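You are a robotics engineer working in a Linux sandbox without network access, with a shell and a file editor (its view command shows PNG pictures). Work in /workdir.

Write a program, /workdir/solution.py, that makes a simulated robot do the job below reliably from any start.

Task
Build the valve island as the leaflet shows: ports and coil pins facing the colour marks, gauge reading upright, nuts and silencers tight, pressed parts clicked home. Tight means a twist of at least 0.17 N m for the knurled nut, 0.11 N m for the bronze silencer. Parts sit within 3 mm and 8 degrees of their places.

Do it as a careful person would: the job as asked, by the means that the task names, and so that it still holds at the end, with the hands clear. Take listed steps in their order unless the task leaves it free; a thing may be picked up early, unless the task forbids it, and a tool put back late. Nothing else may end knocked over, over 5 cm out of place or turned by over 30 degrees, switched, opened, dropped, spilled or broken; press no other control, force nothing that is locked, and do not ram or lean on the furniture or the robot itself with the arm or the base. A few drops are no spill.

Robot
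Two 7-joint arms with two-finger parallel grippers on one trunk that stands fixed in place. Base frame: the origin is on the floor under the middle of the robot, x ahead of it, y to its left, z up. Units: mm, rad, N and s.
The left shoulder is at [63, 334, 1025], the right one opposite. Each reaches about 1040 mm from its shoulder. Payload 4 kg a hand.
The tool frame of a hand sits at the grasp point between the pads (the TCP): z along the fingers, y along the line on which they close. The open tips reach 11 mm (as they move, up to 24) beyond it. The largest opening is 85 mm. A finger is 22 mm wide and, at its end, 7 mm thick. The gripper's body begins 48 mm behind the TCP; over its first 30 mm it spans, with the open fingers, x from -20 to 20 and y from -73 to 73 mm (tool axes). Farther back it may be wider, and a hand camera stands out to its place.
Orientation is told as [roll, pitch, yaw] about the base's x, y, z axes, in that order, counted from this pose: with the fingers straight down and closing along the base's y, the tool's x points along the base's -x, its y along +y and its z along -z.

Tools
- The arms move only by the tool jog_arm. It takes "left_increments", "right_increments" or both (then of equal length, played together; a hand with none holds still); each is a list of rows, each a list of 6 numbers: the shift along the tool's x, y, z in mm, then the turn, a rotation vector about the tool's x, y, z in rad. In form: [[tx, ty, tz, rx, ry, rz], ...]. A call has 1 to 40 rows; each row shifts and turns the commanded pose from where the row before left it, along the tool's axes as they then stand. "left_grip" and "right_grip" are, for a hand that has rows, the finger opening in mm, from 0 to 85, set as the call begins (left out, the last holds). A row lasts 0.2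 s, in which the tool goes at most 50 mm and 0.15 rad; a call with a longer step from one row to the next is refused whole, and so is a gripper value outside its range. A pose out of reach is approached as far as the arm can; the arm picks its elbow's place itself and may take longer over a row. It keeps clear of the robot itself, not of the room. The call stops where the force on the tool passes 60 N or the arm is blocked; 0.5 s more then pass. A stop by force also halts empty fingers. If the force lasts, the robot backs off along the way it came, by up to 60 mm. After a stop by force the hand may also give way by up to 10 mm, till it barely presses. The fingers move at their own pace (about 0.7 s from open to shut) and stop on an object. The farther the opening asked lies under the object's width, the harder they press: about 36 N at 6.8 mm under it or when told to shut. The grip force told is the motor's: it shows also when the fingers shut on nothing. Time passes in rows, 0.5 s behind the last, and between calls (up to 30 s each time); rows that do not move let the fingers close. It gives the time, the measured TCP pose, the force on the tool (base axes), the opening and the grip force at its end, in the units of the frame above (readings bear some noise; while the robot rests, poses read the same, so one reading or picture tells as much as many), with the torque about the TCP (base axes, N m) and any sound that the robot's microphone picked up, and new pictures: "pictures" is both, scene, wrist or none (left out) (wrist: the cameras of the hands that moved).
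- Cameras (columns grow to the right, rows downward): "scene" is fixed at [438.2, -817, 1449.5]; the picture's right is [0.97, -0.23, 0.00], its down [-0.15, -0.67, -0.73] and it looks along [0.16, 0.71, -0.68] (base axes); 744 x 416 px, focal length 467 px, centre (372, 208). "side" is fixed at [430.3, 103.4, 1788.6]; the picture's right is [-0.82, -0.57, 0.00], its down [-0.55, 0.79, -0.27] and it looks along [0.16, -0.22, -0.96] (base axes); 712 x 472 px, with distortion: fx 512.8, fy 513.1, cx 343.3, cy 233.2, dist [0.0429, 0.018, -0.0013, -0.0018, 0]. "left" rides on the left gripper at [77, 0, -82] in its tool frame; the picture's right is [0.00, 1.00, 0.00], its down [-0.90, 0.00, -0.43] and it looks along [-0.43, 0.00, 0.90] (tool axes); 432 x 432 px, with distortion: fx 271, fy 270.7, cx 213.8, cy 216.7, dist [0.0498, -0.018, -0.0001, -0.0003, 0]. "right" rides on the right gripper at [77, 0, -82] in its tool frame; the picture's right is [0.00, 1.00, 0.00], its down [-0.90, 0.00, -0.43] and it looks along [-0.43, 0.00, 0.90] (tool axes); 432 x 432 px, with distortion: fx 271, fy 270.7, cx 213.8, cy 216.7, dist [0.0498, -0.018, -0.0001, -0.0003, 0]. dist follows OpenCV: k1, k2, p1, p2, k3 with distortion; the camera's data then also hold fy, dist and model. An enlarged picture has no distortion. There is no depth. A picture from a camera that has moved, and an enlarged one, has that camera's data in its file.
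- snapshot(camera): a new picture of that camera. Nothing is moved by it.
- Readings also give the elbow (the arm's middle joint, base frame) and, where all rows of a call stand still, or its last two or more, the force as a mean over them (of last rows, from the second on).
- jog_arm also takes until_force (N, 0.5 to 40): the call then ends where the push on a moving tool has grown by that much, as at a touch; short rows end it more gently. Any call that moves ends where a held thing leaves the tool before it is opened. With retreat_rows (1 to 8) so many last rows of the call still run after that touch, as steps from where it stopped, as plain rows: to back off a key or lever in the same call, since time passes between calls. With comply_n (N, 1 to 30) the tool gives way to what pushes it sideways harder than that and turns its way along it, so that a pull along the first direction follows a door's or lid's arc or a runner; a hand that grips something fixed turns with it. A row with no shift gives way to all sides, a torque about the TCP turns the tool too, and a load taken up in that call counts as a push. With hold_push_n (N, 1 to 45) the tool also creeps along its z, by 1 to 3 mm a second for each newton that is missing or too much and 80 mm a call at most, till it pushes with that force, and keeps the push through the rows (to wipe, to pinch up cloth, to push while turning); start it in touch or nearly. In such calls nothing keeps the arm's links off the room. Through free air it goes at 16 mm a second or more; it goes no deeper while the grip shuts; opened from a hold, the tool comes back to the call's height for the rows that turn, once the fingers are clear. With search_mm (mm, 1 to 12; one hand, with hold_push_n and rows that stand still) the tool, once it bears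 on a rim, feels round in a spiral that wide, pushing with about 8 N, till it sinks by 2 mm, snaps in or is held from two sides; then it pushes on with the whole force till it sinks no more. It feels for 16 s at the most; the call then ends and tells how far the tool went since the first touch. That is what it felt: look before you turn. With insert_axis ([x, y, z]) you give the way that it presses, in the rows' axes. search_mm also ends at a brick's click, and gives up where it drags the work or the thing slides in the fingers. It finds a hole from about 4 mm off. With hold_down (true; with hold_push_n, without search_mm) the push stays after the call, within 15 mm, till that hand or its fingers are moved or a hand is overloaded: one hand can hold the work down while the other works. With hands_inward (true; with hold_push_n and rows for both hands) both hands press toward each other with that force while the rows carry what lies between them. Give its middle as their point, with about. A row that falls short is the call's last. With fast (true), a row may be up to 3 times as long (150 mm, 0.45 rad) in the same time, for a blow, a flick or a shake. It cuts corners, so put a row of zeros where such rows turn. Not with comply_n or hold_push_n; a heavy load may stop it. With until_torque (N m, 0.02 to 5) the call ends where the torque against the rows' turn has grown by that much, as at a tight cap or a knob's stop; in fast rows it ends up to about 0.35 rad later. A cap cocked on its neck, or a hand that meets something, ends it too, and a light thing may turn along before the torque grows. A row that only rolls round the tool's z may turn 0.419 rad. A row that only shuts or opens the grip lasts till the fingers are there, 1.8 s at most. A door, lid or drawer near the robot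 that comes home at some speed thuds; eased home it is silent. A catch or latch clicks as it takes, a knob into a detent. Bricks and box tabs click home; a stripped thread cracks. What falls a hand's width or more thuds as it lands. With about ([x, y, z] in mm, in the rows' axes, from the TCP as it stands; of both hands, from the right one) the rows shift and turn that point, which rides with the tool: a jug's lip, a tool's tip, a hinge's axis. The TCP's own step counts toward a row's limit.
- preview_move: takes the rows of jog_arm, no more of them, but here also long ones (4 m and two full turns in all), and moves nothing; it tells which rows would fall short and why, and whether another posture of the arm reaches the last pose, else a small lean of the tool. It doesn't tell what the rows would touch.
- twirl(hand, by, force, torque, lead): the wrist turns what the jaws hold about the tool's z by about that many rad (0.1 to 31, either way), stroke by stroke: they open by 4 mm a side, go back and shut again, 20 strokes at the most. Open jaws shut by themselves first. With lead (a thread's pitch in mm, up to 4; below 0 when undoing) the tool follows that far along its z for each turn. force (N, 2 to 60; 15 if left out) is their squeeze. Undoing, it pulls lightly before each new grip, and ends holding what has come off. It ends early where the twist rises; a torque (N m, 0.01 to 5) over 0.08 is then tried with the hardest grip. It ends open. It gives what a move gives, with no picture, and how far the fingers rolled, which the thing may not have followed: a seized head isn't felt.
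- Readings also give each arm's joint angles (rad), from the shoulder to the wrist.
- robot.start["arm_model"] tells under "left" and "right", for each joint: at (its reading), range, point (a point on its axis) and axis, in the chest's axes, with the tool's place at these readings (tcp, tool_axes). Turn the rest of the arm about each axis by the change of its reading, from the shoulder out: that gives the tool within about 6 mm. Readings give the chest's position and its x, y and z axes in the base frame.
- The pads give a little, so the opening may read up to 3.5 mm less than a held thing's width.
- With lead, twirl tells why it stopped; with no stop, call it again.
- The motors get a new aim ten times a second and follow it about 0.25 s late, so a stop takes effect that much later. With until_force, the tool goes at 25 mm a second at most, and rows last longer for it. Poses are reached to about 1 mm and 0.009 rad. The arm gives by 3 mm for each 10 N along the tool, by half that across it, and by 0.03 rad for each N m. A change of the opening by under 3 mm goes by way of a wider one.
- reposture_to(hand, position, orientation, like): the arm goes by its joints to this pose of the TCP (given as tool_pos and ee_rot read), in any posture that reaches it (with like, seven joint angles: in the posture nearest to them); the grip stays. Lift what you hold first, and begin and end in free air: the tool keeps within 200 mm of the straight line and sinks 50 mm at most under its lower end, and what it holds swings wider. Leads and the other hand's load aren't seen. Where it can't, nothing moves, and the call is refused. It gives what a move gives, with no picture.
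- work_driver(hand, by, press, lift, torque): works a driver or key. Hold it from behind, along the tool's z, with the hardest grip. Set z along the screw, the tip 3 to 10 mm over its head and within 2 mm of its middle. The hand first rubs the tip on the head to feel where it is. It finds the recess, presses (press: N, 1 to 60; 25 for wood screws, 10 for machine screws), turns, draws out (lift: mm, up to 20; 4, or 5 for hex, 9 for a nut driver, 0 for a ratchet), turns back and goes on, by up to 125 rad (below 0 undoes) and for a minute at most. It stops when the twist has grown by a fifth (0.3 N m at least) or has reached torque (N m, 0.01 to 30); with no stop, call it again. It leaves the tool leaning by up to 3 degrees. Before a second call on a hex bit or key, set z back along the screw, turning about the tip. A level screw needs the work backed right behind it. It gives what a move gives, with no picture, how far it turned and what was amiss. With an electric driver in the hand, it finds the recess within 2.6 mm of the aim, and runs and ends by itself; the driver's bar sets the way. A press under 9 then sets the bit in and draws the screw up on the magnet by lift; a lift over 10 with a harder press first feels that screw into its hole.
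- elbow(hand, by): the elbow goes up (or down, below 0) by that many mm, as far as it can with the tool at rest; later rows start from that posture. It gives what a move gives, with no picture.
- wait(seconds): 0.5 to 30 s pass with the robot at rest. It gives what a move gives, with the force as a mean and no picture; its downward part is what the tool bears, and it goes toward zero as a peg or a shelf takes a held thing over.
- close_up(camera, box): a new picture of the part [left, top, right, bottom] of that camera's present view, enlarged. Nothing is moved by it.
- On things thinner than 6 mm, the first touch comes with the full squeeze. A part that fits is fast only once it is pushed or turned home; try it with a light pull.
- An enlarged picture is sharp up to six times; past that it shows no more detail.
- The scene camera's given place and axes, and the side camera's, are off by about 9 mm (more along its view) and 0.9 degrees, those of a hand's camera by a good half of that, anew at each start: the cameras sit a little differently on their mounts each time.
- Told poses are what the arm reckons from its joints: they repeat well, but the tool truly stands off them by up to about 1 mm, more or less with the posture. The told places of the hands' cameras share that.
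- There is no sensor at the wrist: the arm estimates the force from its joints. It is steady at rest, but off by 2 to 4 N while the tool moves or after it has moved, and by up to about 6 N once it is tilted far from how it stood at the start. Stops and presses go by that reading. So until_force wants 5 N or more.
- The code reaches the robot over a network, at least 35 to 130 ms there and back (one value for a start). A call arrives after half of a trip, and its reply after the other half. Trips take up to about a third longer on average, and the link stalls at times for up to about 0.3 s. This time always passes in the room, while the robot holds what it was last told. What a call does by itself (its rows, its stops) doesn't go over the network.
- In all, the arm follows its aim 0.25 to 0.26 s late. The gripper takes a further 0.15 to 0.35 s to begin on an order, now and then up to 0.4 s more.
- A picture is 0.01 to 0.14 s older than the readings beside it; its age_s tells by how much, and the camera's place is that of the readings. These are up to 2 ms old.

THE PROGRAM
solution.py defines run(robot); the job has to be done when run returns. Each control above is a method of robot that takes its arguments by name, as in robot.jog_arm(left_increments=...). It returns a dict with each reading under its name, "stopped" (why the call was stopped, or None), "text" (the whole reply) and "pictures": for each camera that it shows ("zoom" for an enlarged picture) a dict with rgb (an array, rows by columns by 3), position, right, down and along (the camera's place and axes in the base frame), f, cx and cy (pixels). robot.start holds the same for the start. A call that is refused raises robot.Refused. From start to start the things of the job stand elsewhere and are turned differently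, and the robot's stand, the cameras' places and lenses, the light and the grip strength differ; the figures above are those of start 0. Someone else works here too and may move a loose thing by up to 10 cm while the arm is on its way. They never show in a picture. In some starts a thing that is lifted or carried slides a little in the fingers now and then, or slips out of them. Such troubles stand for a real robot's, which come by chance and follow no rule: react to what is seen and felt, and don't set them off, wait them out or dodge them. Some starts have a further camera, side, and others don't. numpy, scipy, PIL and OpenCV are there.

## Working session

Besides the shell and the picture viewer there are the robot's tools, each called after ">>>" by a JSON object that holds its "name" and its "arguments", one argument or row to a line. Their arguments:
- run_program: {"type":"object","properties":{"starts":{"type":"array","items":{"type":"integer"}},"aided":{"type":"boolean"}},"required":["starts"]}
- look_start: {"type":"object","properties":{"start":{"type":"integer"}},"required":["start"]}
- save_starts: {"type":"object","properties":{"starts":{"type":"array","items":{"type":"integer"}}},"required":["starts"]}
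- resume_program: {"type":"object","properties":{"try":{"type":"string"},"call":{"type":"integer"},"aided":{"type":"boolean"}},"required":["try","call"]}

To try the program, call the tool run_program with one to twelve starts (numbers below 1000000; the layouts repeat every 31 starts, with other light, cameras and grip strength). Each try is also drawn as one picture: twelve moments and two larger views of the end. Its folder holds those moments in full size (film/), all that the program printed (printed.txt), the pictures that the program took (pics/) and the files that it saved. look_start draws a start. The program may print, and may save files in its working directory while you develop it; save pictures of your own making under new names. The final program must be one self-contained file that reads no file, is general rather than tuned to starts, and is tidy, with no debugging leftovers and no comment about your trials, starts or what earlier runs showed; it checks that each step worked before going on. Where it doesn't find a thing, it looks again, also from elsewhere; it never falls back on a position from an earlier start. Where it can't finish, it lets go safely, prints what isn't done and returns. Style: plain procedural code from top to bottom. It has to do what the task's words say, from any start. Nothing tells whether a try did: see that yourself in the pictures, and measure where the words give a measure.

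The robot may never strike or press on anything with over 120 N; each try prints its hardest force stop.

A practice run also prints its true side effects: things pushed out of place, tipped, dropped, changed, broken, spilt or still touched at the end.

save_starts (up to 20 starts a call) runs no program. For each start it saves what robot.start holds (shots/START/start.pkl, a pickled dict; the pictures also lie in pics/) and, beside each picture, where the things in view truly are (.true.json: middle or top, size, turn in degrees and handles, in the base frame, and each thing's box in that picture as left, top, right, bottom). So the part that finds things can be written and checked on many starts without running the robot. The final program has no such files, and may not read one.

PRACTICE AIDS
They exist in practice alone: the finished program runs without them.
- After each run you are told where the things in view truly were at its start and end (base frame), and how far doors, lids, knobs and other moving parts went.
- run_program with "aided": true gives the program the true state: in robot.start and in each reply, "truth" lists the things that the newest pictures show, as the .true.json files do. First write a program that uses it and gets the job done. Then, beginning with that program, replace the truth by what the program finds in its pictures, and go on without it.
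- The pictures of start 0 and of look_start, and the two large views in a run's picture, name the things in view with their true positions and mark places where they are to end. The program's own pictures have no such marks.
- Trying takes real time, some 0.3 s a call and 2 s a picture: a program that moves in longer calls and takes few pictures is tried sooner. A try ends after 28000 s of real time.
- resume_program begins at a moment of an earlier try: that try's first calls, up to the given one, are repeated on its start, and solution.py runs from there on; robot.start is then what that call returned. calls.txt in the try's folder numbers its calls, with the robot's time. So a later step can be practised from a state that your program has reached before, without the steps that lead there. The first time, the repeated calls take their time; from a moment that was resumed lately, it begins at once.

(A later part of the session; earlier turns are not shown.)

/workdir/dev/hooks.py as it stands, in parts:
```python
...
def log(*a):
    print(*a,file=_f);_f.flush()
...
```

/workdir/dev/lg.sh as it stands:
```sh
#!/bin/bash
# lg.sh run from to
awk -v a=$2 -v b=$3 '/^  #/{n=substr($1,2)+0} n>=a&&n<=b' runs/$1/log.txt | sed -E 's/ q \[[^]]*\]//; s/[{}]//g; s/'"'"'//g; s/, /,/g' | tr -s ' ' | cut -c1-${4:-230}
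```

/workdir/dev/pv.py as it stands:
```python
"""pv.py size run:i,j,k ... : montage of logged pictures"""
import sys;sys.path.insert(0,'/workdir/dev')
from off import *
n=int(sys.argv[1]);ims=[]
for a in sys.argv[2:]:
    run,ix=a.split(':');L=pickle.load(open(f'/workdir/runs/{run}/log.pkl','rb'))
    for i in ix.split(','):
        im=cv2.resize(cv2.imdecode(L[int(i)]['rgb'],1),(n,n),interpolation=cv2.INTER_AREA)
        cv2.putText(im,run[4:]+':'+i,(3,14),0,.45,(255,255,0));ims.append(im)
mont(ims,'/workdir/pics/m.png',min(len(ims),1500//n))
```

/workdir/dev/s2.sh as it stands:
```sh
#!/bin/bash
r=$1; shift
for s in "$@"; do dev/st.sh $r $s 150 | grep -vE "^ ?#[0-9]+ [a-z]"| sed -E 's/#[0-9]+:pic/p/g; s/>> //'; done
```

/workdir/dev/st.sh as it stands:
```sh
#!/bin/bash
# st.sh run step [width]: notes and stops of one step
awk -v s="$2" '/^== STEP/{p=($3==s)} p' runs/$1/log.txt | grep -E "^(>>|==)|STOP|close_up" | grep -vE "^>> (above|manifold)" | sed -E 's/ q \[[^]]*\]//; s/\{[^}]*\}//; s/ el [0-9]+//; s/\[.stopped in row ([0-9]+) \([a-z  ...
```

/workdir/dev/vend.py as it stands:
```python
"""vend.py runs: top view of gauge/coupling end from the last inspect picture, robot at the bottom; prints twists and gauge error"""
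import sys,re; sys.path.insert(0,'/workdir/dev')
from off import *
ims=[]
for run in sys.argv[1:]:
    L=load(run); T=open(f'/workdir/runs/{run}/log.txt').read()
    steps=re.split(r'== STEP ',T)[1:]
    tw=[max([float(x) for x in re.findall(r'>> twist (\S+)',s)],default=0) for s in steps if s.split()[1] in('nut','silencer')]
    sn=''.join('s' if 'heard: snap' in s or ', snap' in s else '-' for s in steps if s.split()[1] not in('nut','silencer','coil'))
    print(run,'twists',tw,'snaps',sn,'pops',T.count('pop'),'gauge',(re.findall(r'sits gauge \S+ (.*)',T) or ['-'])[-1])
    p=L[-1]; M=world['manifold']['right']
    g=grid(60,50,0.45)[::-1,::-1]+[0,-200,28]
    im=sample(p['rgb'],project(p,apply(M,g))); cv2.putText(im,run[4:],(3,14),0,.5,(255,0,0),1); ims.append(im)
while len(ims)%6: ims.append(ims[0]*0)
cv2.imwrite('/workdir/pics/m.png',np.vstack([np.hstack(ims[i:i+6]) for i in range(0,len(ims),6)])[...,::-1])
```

>>> {"name": "run_program", "arguments": {
  "starts": [169,163,170,157,156,165,172,174,177,178,179,180]
}}

```text
start 169: the program ran to its end; ended at 1108 s after 597 calls; force stops 0; side effects: none; picture: runs/034_start169/film.png
truly, at the start (base frame, mm): solenoid coil middle [628.0, 56.0, 755.0], turned 78.0 degrees; solenoid coil middle [532.0, -360.0, 755.0], turned 0.0 degrees; solenoid coil middle [584.0, -296.0, 755.0], turned 180.0 degrees; solenoid coil middle [499.0, 58.0, 755.0], turned -166.0 degrees; red valve middle [603.0, 131.0, 775.0], turned 75.0 degrees; knurled nut middle [544.0, -309.0, 747.0], turned 4.0 degrees; yellow valve middle [596.0, 248.0, 775.0], turned -67.0 degrees; knurled nut middle [556.0, -545.0, 747.0], turned 149.0 degrees; green valve middle [772.0, 324.0, 775.0], turned 131.0 degrees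; knurled nut middle [582.0, -48.0, 747.0], turned -95.0 degrees; blue valve middle [807.0, 163.0, 775.0], turned -77.0 degrees; knurled nut middle [554.0, -446.0, 747.0], turned 80.0 degrees; blanking plate middle [638.0, -394.0, 748.0], turned -58.0 degrees; bronze silencer middle [640.0, -203.0, 762.0], turned -24.0 degrees; bronze silencer middle [609.0, -553.0, 762.0], turned -93.0 degrees; air coupling middle [890.0, -380.0, 751.0], turned -85.0 degrees
truly, at the end (base frame, mm): solenoid coil middle [719.0, -130.0, 819.0], turned -90.0 degrees; solenoid coil middle [719.0, -22.0, 819.0], turned -90.0 degrees; solenoid coil middle [719.0, -76.0, 819.0], turned -89.0 degrees; solenoid coil middle [720.0, 32.0, 819.0], turned -91.0 degrees; red valve middle [714.0, 32.0, 811.0], turned -90.0 degrees; knurled nut middle [726.0, -22.0, 842.0], turned -5.0 degrees; yellow valve middle [714.0, -22.0, 811.0], turned -90.0 degrees; knurled nut middle [726.0, -130.0, 842.0], turned 149.0 degrees; green valve middle [714.0, -76.0, 811.0], turned -90.0 degrees; knurled nut middle [726.0, 32.0, 842.0], turned -64.0 degrees; blue valve middle [714.0, -130.0, 811.0], turned -90.0 degrees; knurled nut middle [726.0, -76.0, 842.0], turned 69.0 degrees; blanking plate middle [718.0, -184.0, 784.0], turned -90.0 degrees; bronze silencer middle [692.0, -238.0, 790.0], turned 5.0 degrees; bronze silencer middle [744.0, -238.0, 790.0], turned -52.0 degrees; air coupling middle [688.0, -296.0, 790.0], turned -171.0 degrees
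The valve island is built.
t 1108 real 1775 cpu 221 ['2green valvex2', '8coilx2', '16couplingx2']

start 163: the program ran to its end; ended at 1028 s after 579 calls; force stops 0; side effects: none; picture: runs/034_start163/film.png
truly, at the start (base frame, mm): solenoid coil middle [510.0, 254.0, 755.0], turned 151.0 degrees; solenoid coil middle [656.0, 341.0, 755.0], turned -95.0 degrees; solenoid coil middle [599.0, -70.0, 755.0], turned -129.0 degrees; solenoid coil middle [578.0, -128.0, 755.0], turned -14.0 degrees; red valve middle [617.0, -9.0, 775.0], turned 108.0 degrees; knurled nut middle [572.0, -349.0, 747.0], turned 91.0 degrees; yellow valve middle [657.0, 229.0, 775.0], turned -1.0 degrees; knurled nut middle [505.0, -329.0, 747.0], turned 119.0 degrees; green valve middle [787.0, 180.0, 775.0], turned 163.0 degrees; knurled nut middle [672.0, -562.0, 747.0], turned 163.0 degrees; blue valve middle [557.0, 69.0, 775.0], turned 36.0 degrees; knurled nut middle [625.0, -149.0, 747.0], turned 87.0 degrees; blanking plate middle [792.0, -559.0, 748.0], turned -148.0 degrees; bronze silencer middle [847.0, -473.0, 762.0], turned 153.0 degrees; bronze silencer middle [740.0, -299.0, 751.0], turned 14.0 degrees; air coupling middle [608.0, -200.0, 751.0], turned -100.0 degrees
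truly, at the end (base frame, mm): solenoid coil middle [720.0, -80.0, 819.0], turned -90.0 degrees; solenoid coil middle [719.0, 28.0, 819.0], turned -91.0 degrees; solenoid coil middle [720.0, 82.0, 819.0], turned -90.0 degrees; solenoid coil middle [719.0, -26.0, 819.0], turned -90.0 degrees; red valve middle [714.0, 82.0, 811.0], turned -90.0 degrees; knurled nut middle [726.0, -80.0, 842.0], turned 68.0 degrees; yellow valve middle [714.0, 28.0, 811.0], turned -90.0 degrees; knurled nut middle [726.0, 28.0, 842.0], turned 93.0 degrees; green valve middle [714.0, -26.0, 811.0], turned -90.0 degrees; knurled nut middle [726.0, -26.0, 842.0], turned -165.0 degrees; blue valve middle [714.0, -80.0, 811.0], turned -90.0 degrees; knurled nut middle [726.0, 82.0, 842.0], turned 113.0 degrees; blanking plate middle [718.0, -134.0, 784.0], turned -90.0 degrees; bronze silencer middle [744.0, -188.0, 790.0], turned -134.0 degrees; bronze silencer middle [692.0, -188.0, 790.0], turned -39.0 degrees; air coupling middle [688.0, -246.0, 790.0], turned 77.0 degrees
The valve island is built.
t 1028 real 1666 cpu 183 ['14silencerx2']

start 170: the program ran to its end; ended at 1038 s after 562 calls; force stops 0; side effects: none; picture: runs/034_start170/film.png
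truly, at the start (base frame, mm): solenoid coil middle [671.0, 290.0, 755.0], turned 63.0 degrees; solenoid coil middle [691.0, 360.0, 755.0], turned 151.0 degrees; solenoid coil middle [528.0, -12.0, 755.0], turned -144.0 degrees; solenoid coil middle [490.0, -104.0, 755.0], turned 59.0 degrees; red valve middle [436.0, 206.0, 775.0], turned 175.0 degrees; knurled nut middle [718.0, -203.0, 747.0], turned -135.0 degrees; yellow valve middle [772.0, 334.0, 775.0], turned 100.0 degrees; knurled nut middle [448.0, -201.0, 747.0], turned -179.0 degrees; green valve middle [444.0, 128.0, 775.0], turned 92.0 degrees; knurled nut middle [409.0, -87.0, 747.0], turned 59.0 degrees; blue valve middle [617.0, 354.0, 775.0], turned 63.0 degrees; knurled nut middle [802.0, -380.0, 747.0], turned -105.0 degrees; blanking plate middle [421.0, -305.0, 748.0], turned -175.0 degrees; bronze silencer middle [583.0, -376.0, 762.0], turned -52.0 degrees; bronze silencer middle [667.0, -197.0, 762.0], turned -29.0 degrees; air coupling middle [701.0, -112.0, 764.0], turned 11.0 degrees
truly, at the end (base frame, mm): solenoid coil middle [620.0, 20.0, 819.0], turned -91.0 degrees; solenoid coil middle [620.0, 128.0, 819.0], turned -90.0 degrees; solenoid coil middle [620.0, 183.0, 819.0], turned -91.0 degrees; solenoid coil middle [619.0, 74.0, 819.0], turned -91.0 degrees; red valve middle [614.0, 182.0, 811.0], turned -90.0 degrees; knurled nut middle [626.0, 20.0, 842.0], turned -169.0 degrees; yellow valve middle [614.0, 128.0, 811.0], turned -90.0 degrees; knurled nut middle [626.0, 128.0, 842.0], turned 167.0 degrees; green valve middle [614.0, 74.0, 811.0], turned -90.0 degrees; knurled nut middle [626.0, 182.0, 842.0], turned 103.0 degrees; blue valve middle [614.0, 20.0, 811.0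], turned -90.0 degrees; knurled nut middle [626.0, 74.0, 842.0], turned -59.0 degrees; blanking plate middle [618.0, -34.0, 784.0], turned 90.0 degrees; bronze silencer middle [644.0, -88.0, 790.0], turned -52.0 degrees; bronze silencer middle [592.0, -88.0, 790.0], turned -30.0 degrees; air coupling middle [588.0, -146.0, 790.0], turned 70.0 degrees
The valve island is built.
t 1038 real 1674 cpu 195 ['8coilx2']

start 157: the program ran to its end; ended at 1207 s after 666 calls; force stops 0; side effects: none; picture: runs/034_start157/film.png
truly, at the start (base frame, mm): solenoid coil middle [628.0, 328.0, 755.0], turned -66.0 degrees; solenoid coil middle [471.0, 124.0, 755.0], turned 134.0 degrees; solenoid coil middle [570.0, -61.0, 755.0], turned 44.0 degrees; solenoid coil middle [564.0, 137.0, 755.0], turned -151.0 degrees; red valve middle [490.0, 209.0, 775.0], turned 179.0 degrees; knurled nut middle [451.0, -157.0, 747.0], turned 88.0 degrees; yellow valve middle [672.0, 469.0, 775.0], turned 88.0 degrees; knurled nut middle [568.0, -126.0, 747.0], turned 70.0 degrees; green valve middle [719.0, 280.0, 775.0], turned -22.0 degrees; knurled nut middle [581.0, -435.0, 747.0], turned -49.0 degrees; blue valve middle [531.0, 39.0, 775.0], turned -118.0 degrees; knurled nut middle [734.0, -85.0, 747.0], turned -8.0 degrees; blanking plate middle [546.0, -325.0, 748.0], turned 43.0 degrees; bronze silencer middle [544.0, -127.0, 762.0], turned 175.0 degrees; bronze silencer middle [585.0, -247.0, 762.0], turned 57.0 degrees; air coupling middle [484.0, -430.0, 766.0], turned 57.0 degrees
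truly, at the end (base frame, mm): solenoid coil middle [670.0, 128.0, 819.0], turned -91.0 degrees; solenoid coil middle [670.0, 74.0, 819.0], turned -91.0 degrees; solenoid coil middle [669.0, 20.0, 819.0], turned -90.0 degrees; solenoid coil middle [670.0, 182.0, 819.0], turned -91.0 degrees; red valve middle [664.0, 182.0, 811.0], turned -90.0 degrees; knurled nut middle [676.0, 182.0, 842.0], turned 142.0 degrees; yellow valve middle [664.0, 128.0, 811.0], turned -90.0 degrees; knurled nut middle [676.0, 74.0, 842.0], turned 102.0 degrees; green valve middle [664.0, 74.0, 811.0], turned -90.0 degrees; knurled nut middle [676.0, 128.0, 842.0], turned -30.0 degrees; blue valve middle [664.0, 20.0, 811.0], turned -90.0 degrees; knurled nut middle [676.0, 20.0, 842.0], turned -94.0 degrees; blanking plate middle [668.0, -34.0, 784.0], turned -90.0 degrees; bronze silencer middle [642.0, -88.0, 790.0], turned -174.0 degrees; bronze silencer middle [694.0, -88.0, 790.0], turned 67.0 degrees; air coupling middle [639.0, -145.0, 791.0], turned 67.0 degrees
The valve island is built.
t 1207 real 1906 cpu 225 ['#400 stopped in row 10 (right hand): the held thing lef', '12nutx7']

start 156: the program ran to its end; ended at 1055 s after 614 calls; force stops 0; side effects: none; picture: runs/034_start156/film.png
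truly, at the start (base frame, mm): solenoid coil middle [612.0, 37.0, 755.0], turned -98.0 degrees; solenoid coil middle [659.0, -50.0, 755.0], turned -115.0 degrees; solenoid coil middle [645.0, -239.0, 755.0], turned 14.0 degrees; solenoid coil middle [634.0, 170.0, 755.0], turned 115.0 degrees; red valve middle [654.0, 239.0, 775.0], turned -42.0 degrees; knurled nut middle [683.0, -152.0, 747.0], turned 47.0 degrees; yellow valve middle [835.0, 236.0, 775.0], turned -69.0 degrees; knurled nut middle [558.0, -21.0, 747.0], turned -153.0 degrees; green valve middle [759.0, 365.0, 775.0], turned 33.0 degrees; knurled nut middle [681.0, 64.0, 747.0], turned -117.0 degrees; blue valve middle [539.0, 131.0, 775.0], turned 18.0 degrees; knurled nut middle [572.0, -266.0, 747.0], turned 166.0 degrees; blanking plate middle [616.0, -123.0, 748.0], turned -150.0 degrees; bronze silencer middle [654.0, -307.0, 762.0], turned 94.0 degrees; bronze silencer middle [622.0, -433.0, 762.0], turned -142.0 degrees; air coupling middle [733.0, -300.0, 766.0], turned -55.0 degrees
truly, at the end (base frame, mm): solenoid coil middle [770.0, 28.0, 819.0], turned -90.0 degrees; solenoid coil middle [770.0, 82.0, 819.0], turned -90.0 degrees; solenoid coil middle [769.0, -26.0, 819.0], turned -91.0 degrees; solenoid coil middle [769.0, -80.0, 819.0], turned -90.0 degrees; red valve middle [764.0, 82.0, 811.0], turned -90.0 degrees; knurled nut middle [776.0, -26.0, 842.0], turned 22.0 degrees; yellow valve middle [764.0, 28.0, 811.0], turned -90.0 degrees; knurled nut middle [776.0, 82.0, 842.0], turned -102.0 degrees; green valve middle [764.0, -26.0, 811.0], turned -90.0 degrees; knurled nut middle [776.0, 28.0, 842.0], turned -92.0 degrees; blue valve middle [764.0, -80.0, 811.0],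 turned -90.0 degrees; knurled nut middle [776.0, -80.0, 842.0], turned 91.0 degrees; blanking plate middle [768.0, -134.0, 784.0], turned 90.0 degrees; bronze silencer middle [794.0, -188.0, 790.0], turned 94.0 degrees; bronze silencer middle [742.0, -188.0, 790.0], turned -122.0 degrees; air coupling middle [738.0, -246.0, 790.0], turned -105.0 degrees
The valve island is built.
t 1055 real 1615 cpu 150 ['8coilx2']

start 165: the program ran to its end; ended at 1083 s after 607 calls; force stops 0; side effects: none; picture: runs/034_start165/film.png
truly, at the start (base frame, mm): solenoid coil middle [512.0, -144.0, 755.0], turned -29.0 degrees; solenoid coil middle [457.0, 229.0, 755.0], turned -121.0 degrees; solenoid coil middle [510.0, 13.0, 755.0], turned -95.0 degrees; solenoid coil middle [560.0, -363.0, 755.0], turned -14.0 degrees; red valve middle [581.0, 230.0, 775.0], turned 96.0 degrees; knurled nut middle [565.0, 151.0, 747.0], turned 136.0 degrees; yellow valve middle [801.0, 329.0, 775.0], turned 120.0 degrees; knurled nut middle [600.0, -168.0, 747.0], turned -67.0 degrees; green valve middle [545.0, -65.0, 775.0], turned 49.0 degrees; knurled nut middle [490.0, -457.0, 747.0], turned -81.0 degrees; blue valve middle [826.0, 167.0, 775.0], turned 119.0 degrees; knurled nut middle [791.0, -367.0, 747.0], turned 25.0 degrees; blanking plate middle [496.0, -211.0, 748.0], turned -64.0 degrees; bronze silencer middle [455.0, -165.0, 762.0], turned -136.0 degrees; bronze silencer middle [499.0, -285.0, 762.0], turned -116.0 degrees; air coupling middle [568.0, -231.0, 766.0], turned 76.0 degrees
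truly, at the end (base frame, mm): solenoid coil middle [670.0, 28.0, 819.0], turned -90.0 degrees; solenoid coil middle [669.0, 82.0, 819.0], turned -91.0 degrees; solenoid coil middle [670.0, -80.0, 819.0], turned -91.0 degrees; solenoid coil middle [670.0, -26.0, 819.0], turned -91.0 degrees; red valve middle [664.0, 82.0, 811.0], turned -90.0 degrees; knurled nut middle [676.0, 82.0, 842.0], turned 147.0 degrees; yellow valve middle [664.0, 28.0, 811.0], turned -90.0 degrees; knurled nut middle [676.0, -26.0, 842.0], turned -44.0 degrees; green valve middle [664.0, -26.0, 811.0], turned -90.0 degrees; knurled nut middle [676.0, 28.0, 842.0], turned -88.0 degrees; blue valve middle [664.0, -80.0, 811.0], turned -90.0 degrees; knurled nut middle [676.0, -80.0, 842.0], turned 97.0 degrees; blanking plate middle [668.0, -134.0, 784.0], turned -90.0 degrees; bronze silencer middle [694.0, -188.0, 790.0], turned -147.0 degrees; bronze silencer middle [642.0, -188.0, 790.0], turned -106.0 degrees; air coupling middle [638.0, -246.0, 790.0], turned 65.0 degrees
The valve island is built.
t 1083 real 1795 cpu 213 ['1yellow valvex2', '3blue valvex2', '#365 stopped in row 20 (right hand): the held thing lef', '11nutx2']

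start 172: the program ran to its end; ended at 973 s after 557 calls; force stops 0; side effects: none; picture: runs/034_start172/film.png
truly, at the start (base frame, mm): solenoid coil middle [460.0, 29.0, 755.0], turned 131.0 degrees; solenoid coil middle [569.0, 451.0, 755.0], turned 131.0 degrees; solenoid coil middle [648.0, 195.0, 755.0], turned 136.0 degrees; solenoid coil middle [471.0, -66.0, 755.0], turned -2.0 degrees; red valve middle [741.0, 323.0, 775.0], turned -34.0 degrees; knurled nut middle [548.0, -166.0, 747.0], turned -2.0 degrees; yellow valve middle [506.0, 228.0, 775.0], turned 147.0 degrees; knurled nut middle [430.0, -203.0, 747.0], turned 90.0 degrees; green valve middle [420.0, 326.0, 775.0], turned -155.0 degrees; knurled nut middle [400.0, 32.0, 747.0], turned -127.0 degrees; blue valve middle [427.0, 193.0, 775.0], turned -13.0 degrees; knurled nut middle [794.0, -291.0, 747.0], turned -128.0 degrees; blanking plate middle [506.0, -272.0, 748.0], turned 179.0 degrees; bronze silencer middle [520.0, -462.0, 762.0], turned -53.0 degrees; bronze silencer middle [622.0, -244.0, 762.0], turned 71.0 degrees; air coupling middle [478.0, -355.0, 766.0], turned -41.0 degrees
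truly, at the end (base frame, mm): solenoid coil middle [619.0, 133.0, 819.0], turned -90.0 degrees; solenoid coil middle [620.0, -31.0, 819.0], turned -90.0 degrees; solenoid coil middle [619.0, 24.0, 819.0], turned -90.0 degrees; solenoid coil middle [619.0, 78.0, 819.0], turned -91.0 degrees; red valve middle [614.0, 132.0, 811.0], turned -90.0 degrees; knurled nut middle [626.0, 24.0, 842.0], turned 35.0 degrees; yellow valve middle [614.0, 78.0, 811.0], turned -90.0 degrees; knurled nut middle [626.0, 78.0, 842.0], turned 72.0 degrees; green valve middle [614.0, 24.0, 811.0], turned -90.0 degrees; knurled nut middle [626.0, 132.0, 842.0], turned -87.0 degrees; blue valve middle [614.0, -30.0, 811.0], turned -90.0 degrees; knurled nut middle [626.0, -30.0, 842.0], turned -101.0 degrees; blanking plate middle [618.0, -84.0, 784.0], turned 90.0 degrees; bronze silencer middle [644.0, -138.0, 790.0], turned -14.0 degrees; bronze silencer middle [592.0, -138.0, 790.0], turned 61.0 degrees; air coupling middle [589.0, -196.0, 790.0], turned -42.0 degrees
The valve island is built.
t 973 real 1475 cpu 160 []

start 174: the program ran to its end; ended at 1100 s after 595 calls; force stops 0; side effects: none; picture: runs/034_start174/film.png
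truly, at the start (base frame, mm): solenoid coil middle [720.0, 236.0, 755.0], turned -176.0 degrees; solenoid coil middle [540.0, -88.0, 755.0], turned 123.0 degrees; solenoid coil middle [658.0, 173.0, 755.0], turned -9.0 degrees; solenoid coil middle [494.0, 170.0, 755.0], turned -91.0 degrees; red valve middle [582.0, 212.0, 775.0], turned -141.0 degrees; knurled nut middle [463.0, -328.0, 747.0], turned -7.0 degrees; yellow valve middle [768.0, 313.0, 775.0], turned 72.0 degrees; knurled nut middle [467.0, -108.0, 747.0], turned -141.0 degrees; green valve middle [663.0, 368.0, 775.0], turned -14.0 degrees; knurled nut middle [581.0, -294.0, 747.0], turned -139.0 degrees; blue valve middle [584.0, 118.0, 775.0], turned 40.0 degrees; knurled nut middle [675.0, -505.0, 747.0], turned -29.0 degrees; blanking plate middle [587.0, -535.0, 748.0], turned -16.0 degrees; bronze silencer middle [485.0, -431.0, 762.0], turned -66.0 degrees; bronze silencer middle [568.0, -369.0, 750.0], turned -92.0 degrees; air coupling middle [527.0, -229.0, 766.0], turned 32.0 degrees
truly, at the end (base frame, mm): solenoid coil middle [670.0, 82.0, 819.0], turned -91.0 degrees; solenoid coil middle [670.0, 28.0, 819.0], turned -90.0 degrees; solenoid coil middle [669.0, -26.0, 819.0], turned -91.0 degrees; solenoid coil middle [669.0, -80.0, 819.0], turned -90.0 degrees; red valve middle [664.0, 82.0, 811.0], turned -90.0 degrees; knurled nut middle [676.0, -80.0, 842.0], turned -15.0 degrees; yellow valve middle [664.0, 28.0, 811.0], turned -90.0 degrees; knurled nut middle [676.0, 82.0, 842.0], turned -108.0 degrees; green valve middle [664.0, -26.0, 811.0], turned -90.0 degrees; knurled nut middle [676.0, 28.0, 842.0], turned -157.0 degrees; blue valve middle [664.0, -80.0, 811.0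], turned -90.0 degrees; knurled nut middle [676.0, -26.0, 842.0], turned -8.0 degrees; blanking plate middle [668.0, -134.0, 784.0], turned -90.0 degrees; bronze silencer middle [694.0, -188.0, 790.0], turned -46.0 degrees; bronze silencer middle [642.0, -188.0, 790.0], turned -140.0 degrees; air coupling middle [639.0, -245.0, 791.0], turned 12.0 degrees
The valve island is built.
t 1100 real 1748 cpu 199 ['#159 stopped in row 7 (left hand): the held thing left ', '5coilx2', '8coilx2', '15gaugex2']

start 177: the program ran to its end; ended at 1121 s after 630 calls; force stops 0; side effects: none; picture: runs/034_start177/film.png
truly, at the start (base frame, mm): solenoid coil middle [535.0, -187.0, 755.0], turned 90.0 degrees; solenoid coil middle [622.0, 252.0, 755.0], turned 93.0 degrees; solenoid coil middle [498.0, 211.0, 755.0], turned -43.0 degrees; solenoid coil middle [467.0, -36.0, 755.0], turned -68.0 degrees; red valve middle [705.0, 306.0, 775.0], turned -66.0 degrees; knurled nut middle [735.0, -25.0, 747.0], turned -1.0 degrees; yellow valve middle [469.0, 111.0, 775.0], turned -151.0 degrees; knurled nut middle [784.0, -281.0, 747.0], turned 102.0 degrees; green valve middle [705.0, 200.0, 775.0], turned 152.0 degrees; knurled nut middle [550.0, -415.0, 747.0], turned 154.0 degrees; blue valve middle [575.0, 10.0, 775.0], turned -96.0 degrees; knurled nut middle [591.0, -202.0, 747.0], turned -170.0 degrees; blanking plate middle [468.0, -102.0, 748.0], turned -44.0 degrees; bronze silencer middle [473.0, -387.0, 762.0], turned 125.0 degrees; bronze silencer middle [702.0, -323.0, 762.0], turned -19.0 degrees; air coupling middle [561.0, -52.0, 766.0], turned 70.0 degrees
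truly, at the end (base frame, mm): solenoid coil middle [670.0, -26.0, 819.0], turned -90.0 degrees; solenoid coil middle [669.0, -80.0, 819.0], turned -90.0 degrees; solenoid coil middle [670.0, 28.0, 819.0], turned -91.0 degrees; solenoid coil middle [669.0, 82.0, 819.0], turned -90.0 degrees; red valve middle [664.0, 82.0, 811.0], turned -90.0 degrees; knurled nut middle [676.0, -80.0, 842.0], turned -47.0 degrees; yellow valve middle [664.0, 28.0, 811.0], turned -90.0 degrees; knurled nut middle [676.0, -26.0, 842.0], turned 126.0 degrees; green valve middle [664.0, -26.0, 811.0], turned -90.0 degrees; knurled nut middle [676.0, 82.0, 842.0], turned 151.0 degrees; blue valve middle [664.0, -80.0, 811.0], turned -91.0 degrees; knurled nut middle [676.0, 28.0, 842.0], turned -151.0 degrees; blanking plate middle [668.0, -134.0, 784.0], turned -91.0 degrees; bronze silencer middle [694.0, -188.0, 790.0], turned 144.0 degrees; bronze silencer middle [642.0, -188.0, 790.0], turned -19.0 degrees; air coupling middle [639.0, -245.0, 790.0], turned 50.0 degrees
The valve island is built.
t 1121 real 1730 cpu 193 ['#255 stopped in row 19 (right hand): the held thing lef', '9nutx2', '12nutx2']

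start 178: the program ran to its end; ended at 1053 s after 571 calls; force stops 0; side effects: none; picture: runs/034_start178/film.png
truly, at the start (base frame, mm): solenoid coil middle [584.0, 65.0, 755.0], turned 78.0 degrees; solenoid coil middle [581.0, 167.0, 755.0], turned 137.0 degrees; solenoid coil middle [741.0, -4.0, 755.0], turned 90.0 degrees; solenoid coil middle [467.0, -384.0, 755.0], turned -34.0 degrees; red valve middle [498.0, 175.0, 775.0], turned 86.0 degrees; knurled nut middle [560.0, -341.0, 747.0], turned -31.0 degrees; yellow valve middle [687.0, 269.0, 775.0], turned -67.0 degrees; knurled nut middle [537.0, -243.0, 747.0], turned -159.0 degrees; green valve middle [808.0, 192.0, 775.0], turned 117.0 degrees; knurled nut middle [577.0, -540.0, 747.0], turned 40.0 degrees; blue valve middle [595.0, 315.0, 775.0], turned 65.0 degrees; knurled nut middle [484.0, 32.0, 747.0], turned 45.0 degrees; blanking plate middle [538.0, -427.0, 748.0], turned 131.0 degrees; bronze silencer middle [714.0, -509.0, 762.0], turned -28.0 degrees; bronze silencer middle [449.0, -439.0, 762.0], turned 146.0 degrees; air coupling middle [500.0, -185.0, 766.0], turned -78.0 degrees
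truly, at the end (base frame, mm): solenoid coil middle [669.0, -80.0, 819.0], turned -91.0 degrees; solenoid coil middle [669.0, 82.0, 819.0], turned -90.0 degrees; solenoid coil middle [669.0, -26.0, 819.0], turned -90.0 degrees; solenoid coil middle [670.0, 28.0, 819.0], turned -90.0 degrees; red valve middle [664.0, 82.0, 811.0], turned -90.0 degrees; knurled nut middle [676.0, -80.0, 842.0], turned -36.0 degrees; yellow valve middle [664.0, 28.0, 811.0], turned -90.0 degrees; knurled nut middle [676.0, -26.0, 842.0], turned 172.0 degrees; green valve middle [664.0, -26.0, 811.0], turned -90.0 degrees; knurled nut middle [676.0, 28.0, 842.0], turned 42.0 degrees; blue valve middle [664.0, -80.0, 811.0], turned -90.0 degrees; knurled nut middle [676.0, 82.0, 842.0], turned 78.0 degrees; blanking plate middle [668.0, -134.0, 784.0], turned 90.0 degrees; bronze silencer middle [694.0, -188.0, 790.0], turned 22.0 degrees; bronze silencer middle [642.0, -188.0, 790.0], turned 175.0 degrees; air coupling middle [639.0, -246.0, 790.0], turned -108.0 degrees
The valve island is built.
t 1053 real 1670 cpu 210 ['2green valvex2']

start 179: the program ran to its end; ended at 998 s after 583 calls; force stops 0; side effects: none; picture: runs/034_start179/film.png
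truly, at the start (base frame, mm): solenoid coil middle [832.0, 233.0, 755.0], turned -95.0 degrees; solenoid coil middle [543.0, -77.0, 755.0], turned 1.0 degrees; solenoid coil middle [582.0, -188.0, 755.0], turned 127.0 degrees; solenoid coil middle [507.0, 196.0, 755.0], turned -151.0 degrees; red valve middle [560.0, 66.0, 775.0], turned -112.0 degrees; knurled nut middle [591.0, -368.0, 747.0], turned 33.0 degrees; yellow valve middle [717.0, 244.0, 775.0], turned 166.0 degrees; knurled nut middle [775.0, -286.0, 747.0], turned 80.0 degrees; green valve middle [616.0, 208.0, 775.0], turned 176.0 degrees; knurled nut middle [544.0, -17.0, 747.0], turned 9.0 degrees; blue valve middle [699.0, 336.0, 775.0], turned -30.0 degrees; knurled nut middle [895.0, -369.0, 747.0], turned -156.0 degrees; blanking plate middle [554.0, -291.0, 748.0], turned 19.0 degrees; bronze silencer middle [843.0, -482.0, 762.0], turned -86.0 degrees; bronze silencer middle [699.0, -514.0, 762.0], turned 177.0 degrees; air coupling middle [643.0, -113.0, 766.0], turned -129.0 degrees
truly, at the end (base frame, mm): solenoid coil middle [719.0, -26.0, 819.0], turned -91.0 degrees; solenoid coil middle [720.0, 28.0, 819.0], turned -91.0 degrees; solenoid coil middle [719.0, -80.0, 819.0], turned -91.0 degrees; solenoid coil middle [720.0, 83.0, 819.0], turned -90.0 degrees; red valve middle [714.0, 82.0, 811.0], turned -90.0 degrees; knurled nut middle [726.0, 28.0, 842.0], turned 20.0 degrees; yellow valve middle [714.0, 28.0, 811.0], turned -90.0 degrees; knurled nut middle [726.0, -80.0, 842.0], turned 129.0 degrees; green valve middle [714.0, -26.0, 811.0], turned -90.0 degrees; knurled nut middle [726.0, 82.0, 842.0], turned 55.0 degrees; blue valve middle [714.0, -80.0, 811.0], turned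 -90.0 degrees; knurled nut middle [726.0, -26.0, 842.0], turned -112.0 degrees; blanking plate middle [718.0, -134.0, 784.0], turned -90.0 degrees; bronze silencer middle [692.0, -188.0, 790.0], turned -5.0 degrees; bronze silencer middle [744.0, -188.0, 790.0], turned -143.0 degrees; air coupling middle [689.0, -245.0, 791.0], turned -99.0 degrees
The valve island is built.
t 998 real 1453 cpu 136 ['#58 stopped in row 11 (left hand): the held thing left', '0red valvex2']

start 180: the program ran to its end; ended at 995 s after 556 calls; force stops 0; side effects: none; picture: runs/034_start180/film.png
truly, at the start (base frame, mm): solenoid coil middle [445.0, 89.0, 755.0], turned -116.0 degrees; solenoid coil middle [459.0, -122.0, 755.0], turned -51.0 degrees; solenoid coil middle [608.0, 315.0, 755.0], turned -34.0 degrees; solenoid coil middle [522.0, 3.0, 755.0], turned 96.0 degrees; red valve middle [426.0, 263.0, 775.0], turned 50.0 degrees; knurled nut middle [419.0, -367.0, 747.0], turned 62.0 degrees; yellow valve middle [577.0, 230.0, 775.0], turned 95.0 degrees; knurled nut middle [520.0, -163.0, 747.0], turned 6.0 degrees; green valve middle [733.0, 204.0, 775.0], turned -103.0 degrees; knurled nut middle [766.0, -410.0, 747.0], turned 145.0 degrees; blue valve middle [794.0, 294.0, 775.0], turned 164.0 degrees; knurled nut middle [391.0, -250.0, 747.0], turned -66.0 degrees; blanking plate middle [538.0, -284.0, 748.0], turned -16.0 degrees; bronze silencer middle [503.0, -207.0, 762.0], turned 84.0 degrees; bronze silencer middle [724.0, -355.0, 762.0], turned 155.0 degrees; air coupling middle [744.0, -307.0, 766.0], turned 58.0 degrees
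truly, at the end (base frame, mm): solenoid coil middle [619.0, 132.0, 819.0], turned -90.0 degrees; solenoid coil middle [619.0, 78.0, 819.0], turned -90.0 degrees; solenoid coil middle [619.0, 24.0, 819.0], turned -91.0 degrees; solenoid coil middle [620.0, -30.0, 819.0], turned -90.0 degrees; red valve middle [614.0, 132.0, 811.0], turned -90.0 degrees; knurled nut middle [626.0, 78.0, 842.0], turned 77.0 degrees; yellow valve middle [614.0, 78.0, 811.0], turned -90.0 degrees; knurled nut middle [626.0, 132.0, 842.0], turned 37.0 degrees; green valve middle [614.0, 24.0, 811.0], turned -90.0 degrees; knurled nut middle [626.0, -30.0, 842.0], turned 174.0 degrees; blue valve middle [614.0, -30.0, 811.0], turned -91.0 degrees; knurled nut middle [626.0, 24.0, 842.0], turned -86.0 degrees; blanking plate middle [618.0, -84.0, 784.0], turned 90.0 degrees; bronze silencer middle [644.0, -138.0, 790.0], turned 104.0 degrees; bronze silencer middle [592.0, -138.0, 790.0], turned -135.0 degrees; air coupling middle [589.0, -195.0, 790.0], turned 78.0 degrees
The valve island is built.
t 995 real 1591 cpu 184 []
```

```bash
cd /workdir; python3 dev/vend.py $(cd runs; ls -d 034_*) | cut -c1-150; dev/s2.sh 034_start157 12 | cut -c1-140; dev/s2.sh 034_start174 15 | cut -c1-140
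```

```text
034_start156 twists [0.34, 0.35, 0.38, 0.34, 0.56, 0.42] snaps sssssss pops 0 gauge [-0.19  0.12  1.33] [-0.59 -0.34 -0.  ]
034_start157 twists [0.3, 0.27, 0.27, 0.31, 0.4, 0.52] snaps sssssss pops 0 gauge [ 0.12 -0.13  1.25] [-0.55 -0.23  0.  ]
034_start163 twists [0.26, 0.45, 0.3, 0.35, 0.51, 0.44] snaps sssssss pops 0 gauge [-0.14 -0.06  1.  ] [-0.63 -0.4   1.  ]
034_start165 twists [0.5, 0.61, 0.62, 0.25, 0.56, 0.54] snaps sssssss pops 0 gauge [-0.12 -0.21  1.18] [-0.59 -0.35  1.  ]
034_start169 twists [0.38, 0.35, 0.29, 0.21, 0.64, 0.72] snaps sssssss pops 0 gauge [ 0.16 -0.14  1.44] [-1.02 -0.37  0.  ]
034_start170 twists [0.42, 0.41, 0.4, 0.37, 0.42, 0.53] snaps sssssss pops 0 gauge [ 0.12 -0.4   1.42] [-0.85 -0.34 -1.  ]
034_start172 twists [0.41, 0.42, 0.47, 0.25, 0.49, 0.36] snaps sssssss pops 0 gauge [-0.03 -0.76  1.47] [-0.73 -0.57 -0.  ]
034_start174 twists [0.32, 0.25, 0.24, 0.38, 0.54, 0.33] snaps sssssss pops 0 gauge [-0.25 -0.29  1.14] [-0.53 -0.28  1.  ]
034_start177 twists [0.28, 0.39, 0.36, 0.22, 0.33, 0.41] snaps sssssss pops 0 gauge [ 0.32 -0.36  1.37] [-0.81 -0.57  0.  ]
034_start178 twists [0.49, 0.46, 0.5, 0.57, 0.66, 0.43] snaps sssssss pops 0 gauge [-0.07  0.06  1.33] [-0.66 -0.53  0.  ]
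034_start179 twists [0.57, 0.44, 0.45, 0.44, 0.42, 0.47] snaps sssssss pops 0 gauge [-0.07 -0.14  1.21] [-0.73 -0.37 -0.  ]
034_start180 twists [0.24, 0.21, 0.23, 0.24, 0.37, 0.4] snaps sssssss pops 0 gauge [ 0.13 -0.18  1.01] [-0.63 -0.3   1.  ]
== STEP 12 nut call 390 t 691.5 real 1209 parts 17
p81 p82 LEG nut right c12.6 w24 o38/38 -0/24>70/24 STAGE [734.77 -85.11 740.1 ] tilt0 score0.70
p83 confirm nut 0.78 1.0 [-0.18 0.37 0. ]
p84 p85 p86 LEG nut right c30.7 w24 o58/38 176/-20>118/-20 STAGE [752.24 -62.18 751.9 ] tilt90 score0.28
p87 confirm nut 0.41 0.85 [ 1.36 -1.33 -0. ]
way up -0.08
p88 p89 LEG nut right c7.2 w24 o38/38 -0/30>70/30 [760.51 -69.51 740.1 ] tilt0 score0.28
p90 confirm nut 0.42 0.96 [0.25 0.05 0. ]
p91 p92 nudge 20.01 [ -0. -160.] [ 0.25 0.07 -0.97]
p93 p94 LEG nut right c21.2 w24 o54/38 -103/-30>50/60 STAGE [ 761.51 -216.39 751.9 ] tilt90 score0.61
p95 confirm nut 0.74 1.0 [-0.11 -0.44 -0. ]
way up 0.4
p96 p97 LEG nut right c25.7 w24 o78/38 -92/-30>100/60 STAGE [ 761.79 -210.73 751.9 ] tilt90 score0.65
p98 confirm nut 0.71 1.0 [-0.16 -0.44 -0. ]
way up 0.34
p99 p100 LEG nut right c21.6 w24 o29/38 170/-20>-62/-20 STAGE [ 752.07 -209.5 751.9 ] tilt90 score0.54
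p101 confirm nut 0.71 1.0 [-0.37 0.48 -0. ]
way up 0.32
p102 in hand nut 0.78 [-0.38 0.18 -0.06] [0.01 0.14 0.01]
p103 p104 LEG nut left c4.2 w24 o38/38 118/-40>-50/50 [521.45 -10.12 751.9 ] tilt90 score0.53
p105 confirm nut 0.7 1.0 [ 0.84 0.08 -0. ]
way up 0.25
p106 in hand nut 0.77 [ 0.25 -0.28 0.07] [-0.02 0.03 -0.04]
touch [ 0.49 0.01 8.52 -0. -0. 0. ]
climb 23.2 24.3
twist -0.03
climb 23.2 23.9
twist 0.31
p107 sits nut 0.8 [ 0.76 -0.26 0.17] [-0.02 -0. 0. ]
== STEP 15 gauge call 521 t 979.9 real 1579 parts 17
p104 p105 LEG gauge right c7.6 w39 o53/53 36/30>75/30 STAGE [ 769.1 -358.63 740. ] tilt0 score0.73
p106 confirm gauge 0.82 1.0 [0.36 0.43 0. ]
p107 in hand gauge 0.95 [ 0.01 -0.41 -0.44] [ 0.02 -0.06 -0.01]
p108 p109 LEG gauge right c1.3 w39 o53/53 18/-10>135/-10 [ 506.71 -144.69 740. ] tilt0 score0.69
p110 confirm gauge 0.84 1.0 [-0.14 0.38 -0. ]
p111 in hand gauge 0.71 [-0.11 -0.14 -0.45] [-0.22 0.38 0. ]
touch [ 0.31 -0.69 -0.54 -0.01 0. 0. ]
bear True 1.46 -1.8
p112 sits gauge 0.96 [-0.28 -0.46 0.95] [ 0.16 -0.03 -0. ]
```

View /workdir/pics/m.png

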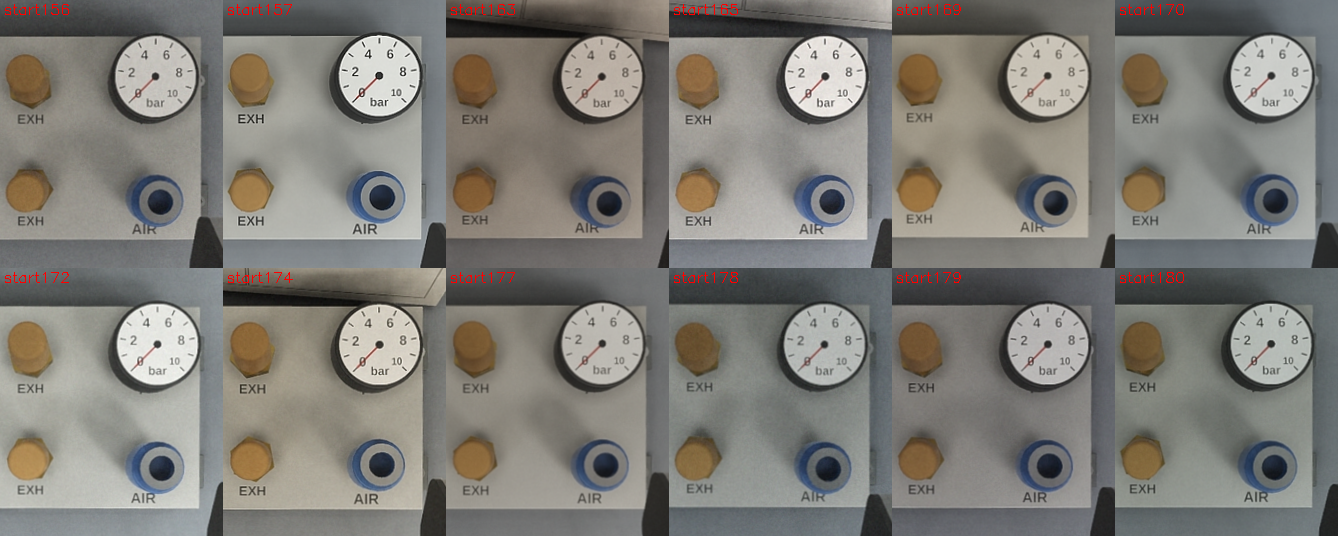

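```bash
cd /workdir && python3 dev/pv.py 250 034_start157:86,87,89,90,92,94,95,97,98,100,101,102; dev/lg.sh 034_start157 400 470 200 | grep -E "pick_up/(set_f|feel)|nudge/feel" | sed -E 's/ t [0-9.]+//; s/ el [0-9]+//; s/ M -?[0-9.]+//' | cut -c1-150
```

```text
 #419 fetch/pick_up/feel_way right: 7,until_force: 10 [746.9,-69.9,769.8] -0/30 F [-1.4,0.5,-0.8] w 38.0 0.1 
 #420 fetch/pick_up/set_fingers right: 1,right_grip: 0.0 [747.0,-69.8,770.3] -0/30 F [0.0,0.0,-1.0] w 15.2 27.2 
 #431 fetch/nudge/feel_way right: 40,until_force: 10 [753.7,-195.2,769.2] 180/-14 F [-1.4,1.0,-0.5] w 0.0 21.7 
 #432 fetch/nudge/feel_way right: 4,until_force: 10 [753.8,-209.7,769.3] 180/-15 F [-2.4,0.2,-0.3] w 0.0 22.2 
 #441 fetch/pick_up/feel_way right: 7,until_force: 10 [760.5,-240.8,774.5] -103/-30 F [0.1,-1.9,-0.9] w 55.1 0.0 
 #442 fetch/pick_up/set_fingers right: 1,right_grip: 0.0 [762.3,-242.0,780.2] -103/-30 F [-1.5,-1.8,5.7] w 0.0 17.5 
 #452 fetch/pick_up/feel_way right: 8,until_force: 10 [755.8,-233.1,774.1] -93/-30 F [-0.2,0.3,-0.2] w 78.3 0.1 
 #453 fetch/pick_up/set_fingers right: 1,right_grip: 0.0 [756.5,-233.5,775.8] -93/-30 F [0.3,-1.5,1.7] w 11.0 26.9 
 #465 fetch/pick_up/feel_way right: 9,until_force: 10 [751.3,-209.0,769.0] 171/-20 F [-1.4,1.0,-0.4] w 29.3 0.1 
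 #466 fetch/pick_up/set_fingers right: 1,right_grip: 0.0 [751.3,-209.0,769.3] 171/-20 F [-0.8,0.1,0.1] w 23.2 26.6 
```

View /workdir/pics/m.png

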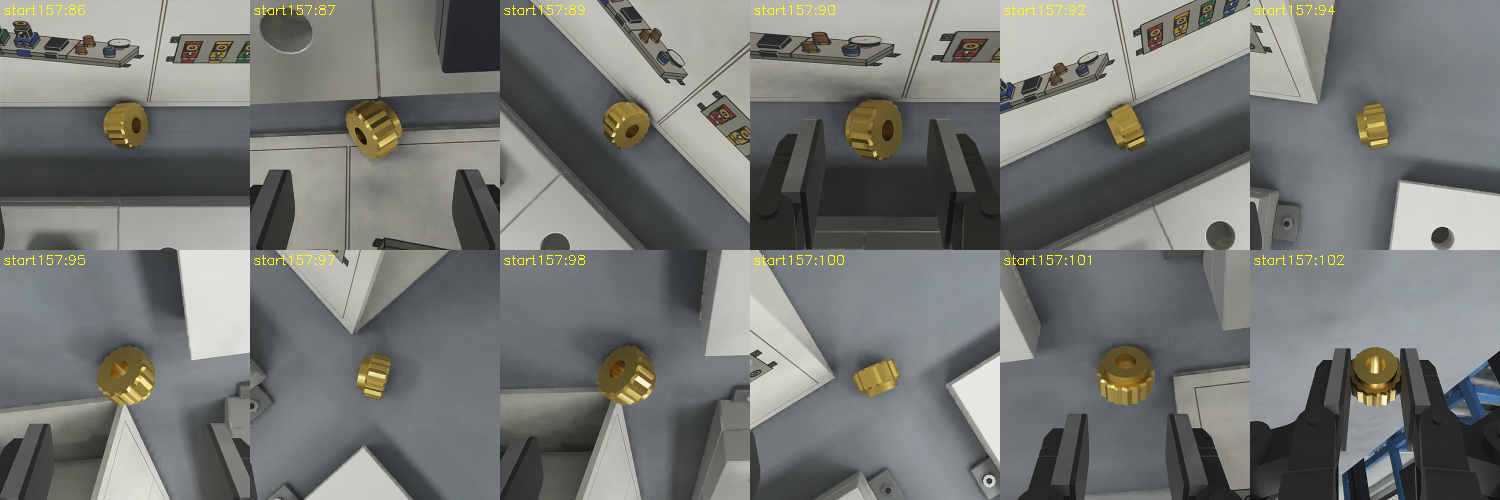

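```bash
cd /workdir && cat > dev/grips.py <<'E'
"""grips.py globs: outcome of every pick, grouped by kind/width/lying/rough"""
import sys,glob,re,collections
C=collections.defaultdict(collections.Counter)
for g in sys.argv[1:]:
  for f in sorted(glob.glob(f'/workdir/runs/{g}_*/log.txt')):
    T=open(f).read().split('>> LEG ')[1:]
    for t in T:
        m=re.match(r'(.*?) (left|right) c([\d.]+) w(\d+) o(\d+)/.*tilt(\d+)',t);k=m[1].split()[-1];w,o,tl=int(m[4]),int(m[5]),int(m[6])
        rough=o-w not in(14,9,5) and o!=85
        s=re.search(r"fetch/pick_up/set_fingers .* w ([\d.]+) ",t)
        r='noconf' if not s else 'ok' if abs(float(s[1])-w)<3.5 else 'FAIL'
        C[(k,w,'tilt%d'%tl if tl>5 else '',f'+{o-w}' if rough else '')][r]+=1
for k in sorted(C):
    if k[3] or k[2] or 'FAIL' in C[k]: print(*k,dict(C[k]),end='; ')
E
python3 dev/grips.py 019 '02?' '03?'
```

```text
coil 22   {'ok': 263, 'noconf': 4, 'FAIL': 1}; coil 22 tilt180  {'ok': 1}; coil 22 tilt90  {'ok': 4}; coil 30 tilt90  {'ok': 2}; coil 38 tilt90  {'ok': 5}; coupling 23 tilt32  {'ok': 2}; coupling 23 tilt90  {'ok': 8}; coupling 23 tilt90 +21 {'ok': 1}; coupling 23 tilt90 +25 {'ok': 1}; coupling 23 tilt90 +29 {'ok': 1}; coupling 23 tilt90 +34 {'ok': 1}; coupling 52 tilt90  {'ok': 1, 'FAIL': 1}; gauge 39 tilt55  {'ok': 1}; nut 24   {'ok': 241, 'noconf': 4, 'FAIL': 2}; nut 24 tilt180  {'FAIL': 10, 'ok': 6}; nut 24 tilt90  {'ok': 11, 'FAIL': 1}; nut 24 tilt90 +30 {'FAIL': 1}; nut 24 tilt90 +34 {'noconf': 1}; nut 24 tilt90 +54 {'FAIL': 1}; plate 60 tilt180  {'ok': 1}; plate 60 tilt90  {'ok': 2}; silencer 19 tilt90  {'ok': 1}; silencer 20 tilt88 +22 {'ok': 1}; silencer 20 tilt89  {'ok': 1}; silencer 20 tilt90  {'noconf': 1, 'ok': 15}; silencer 43 tilt90  {'ok': 2}; valve 9 tilt90  {'ok': 3}; valve 29 tilt90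  {'ok': 1}; valve 30 tilt90  {'ok': 1}; valve 69 tilt90  {'ok': 1}; 
```

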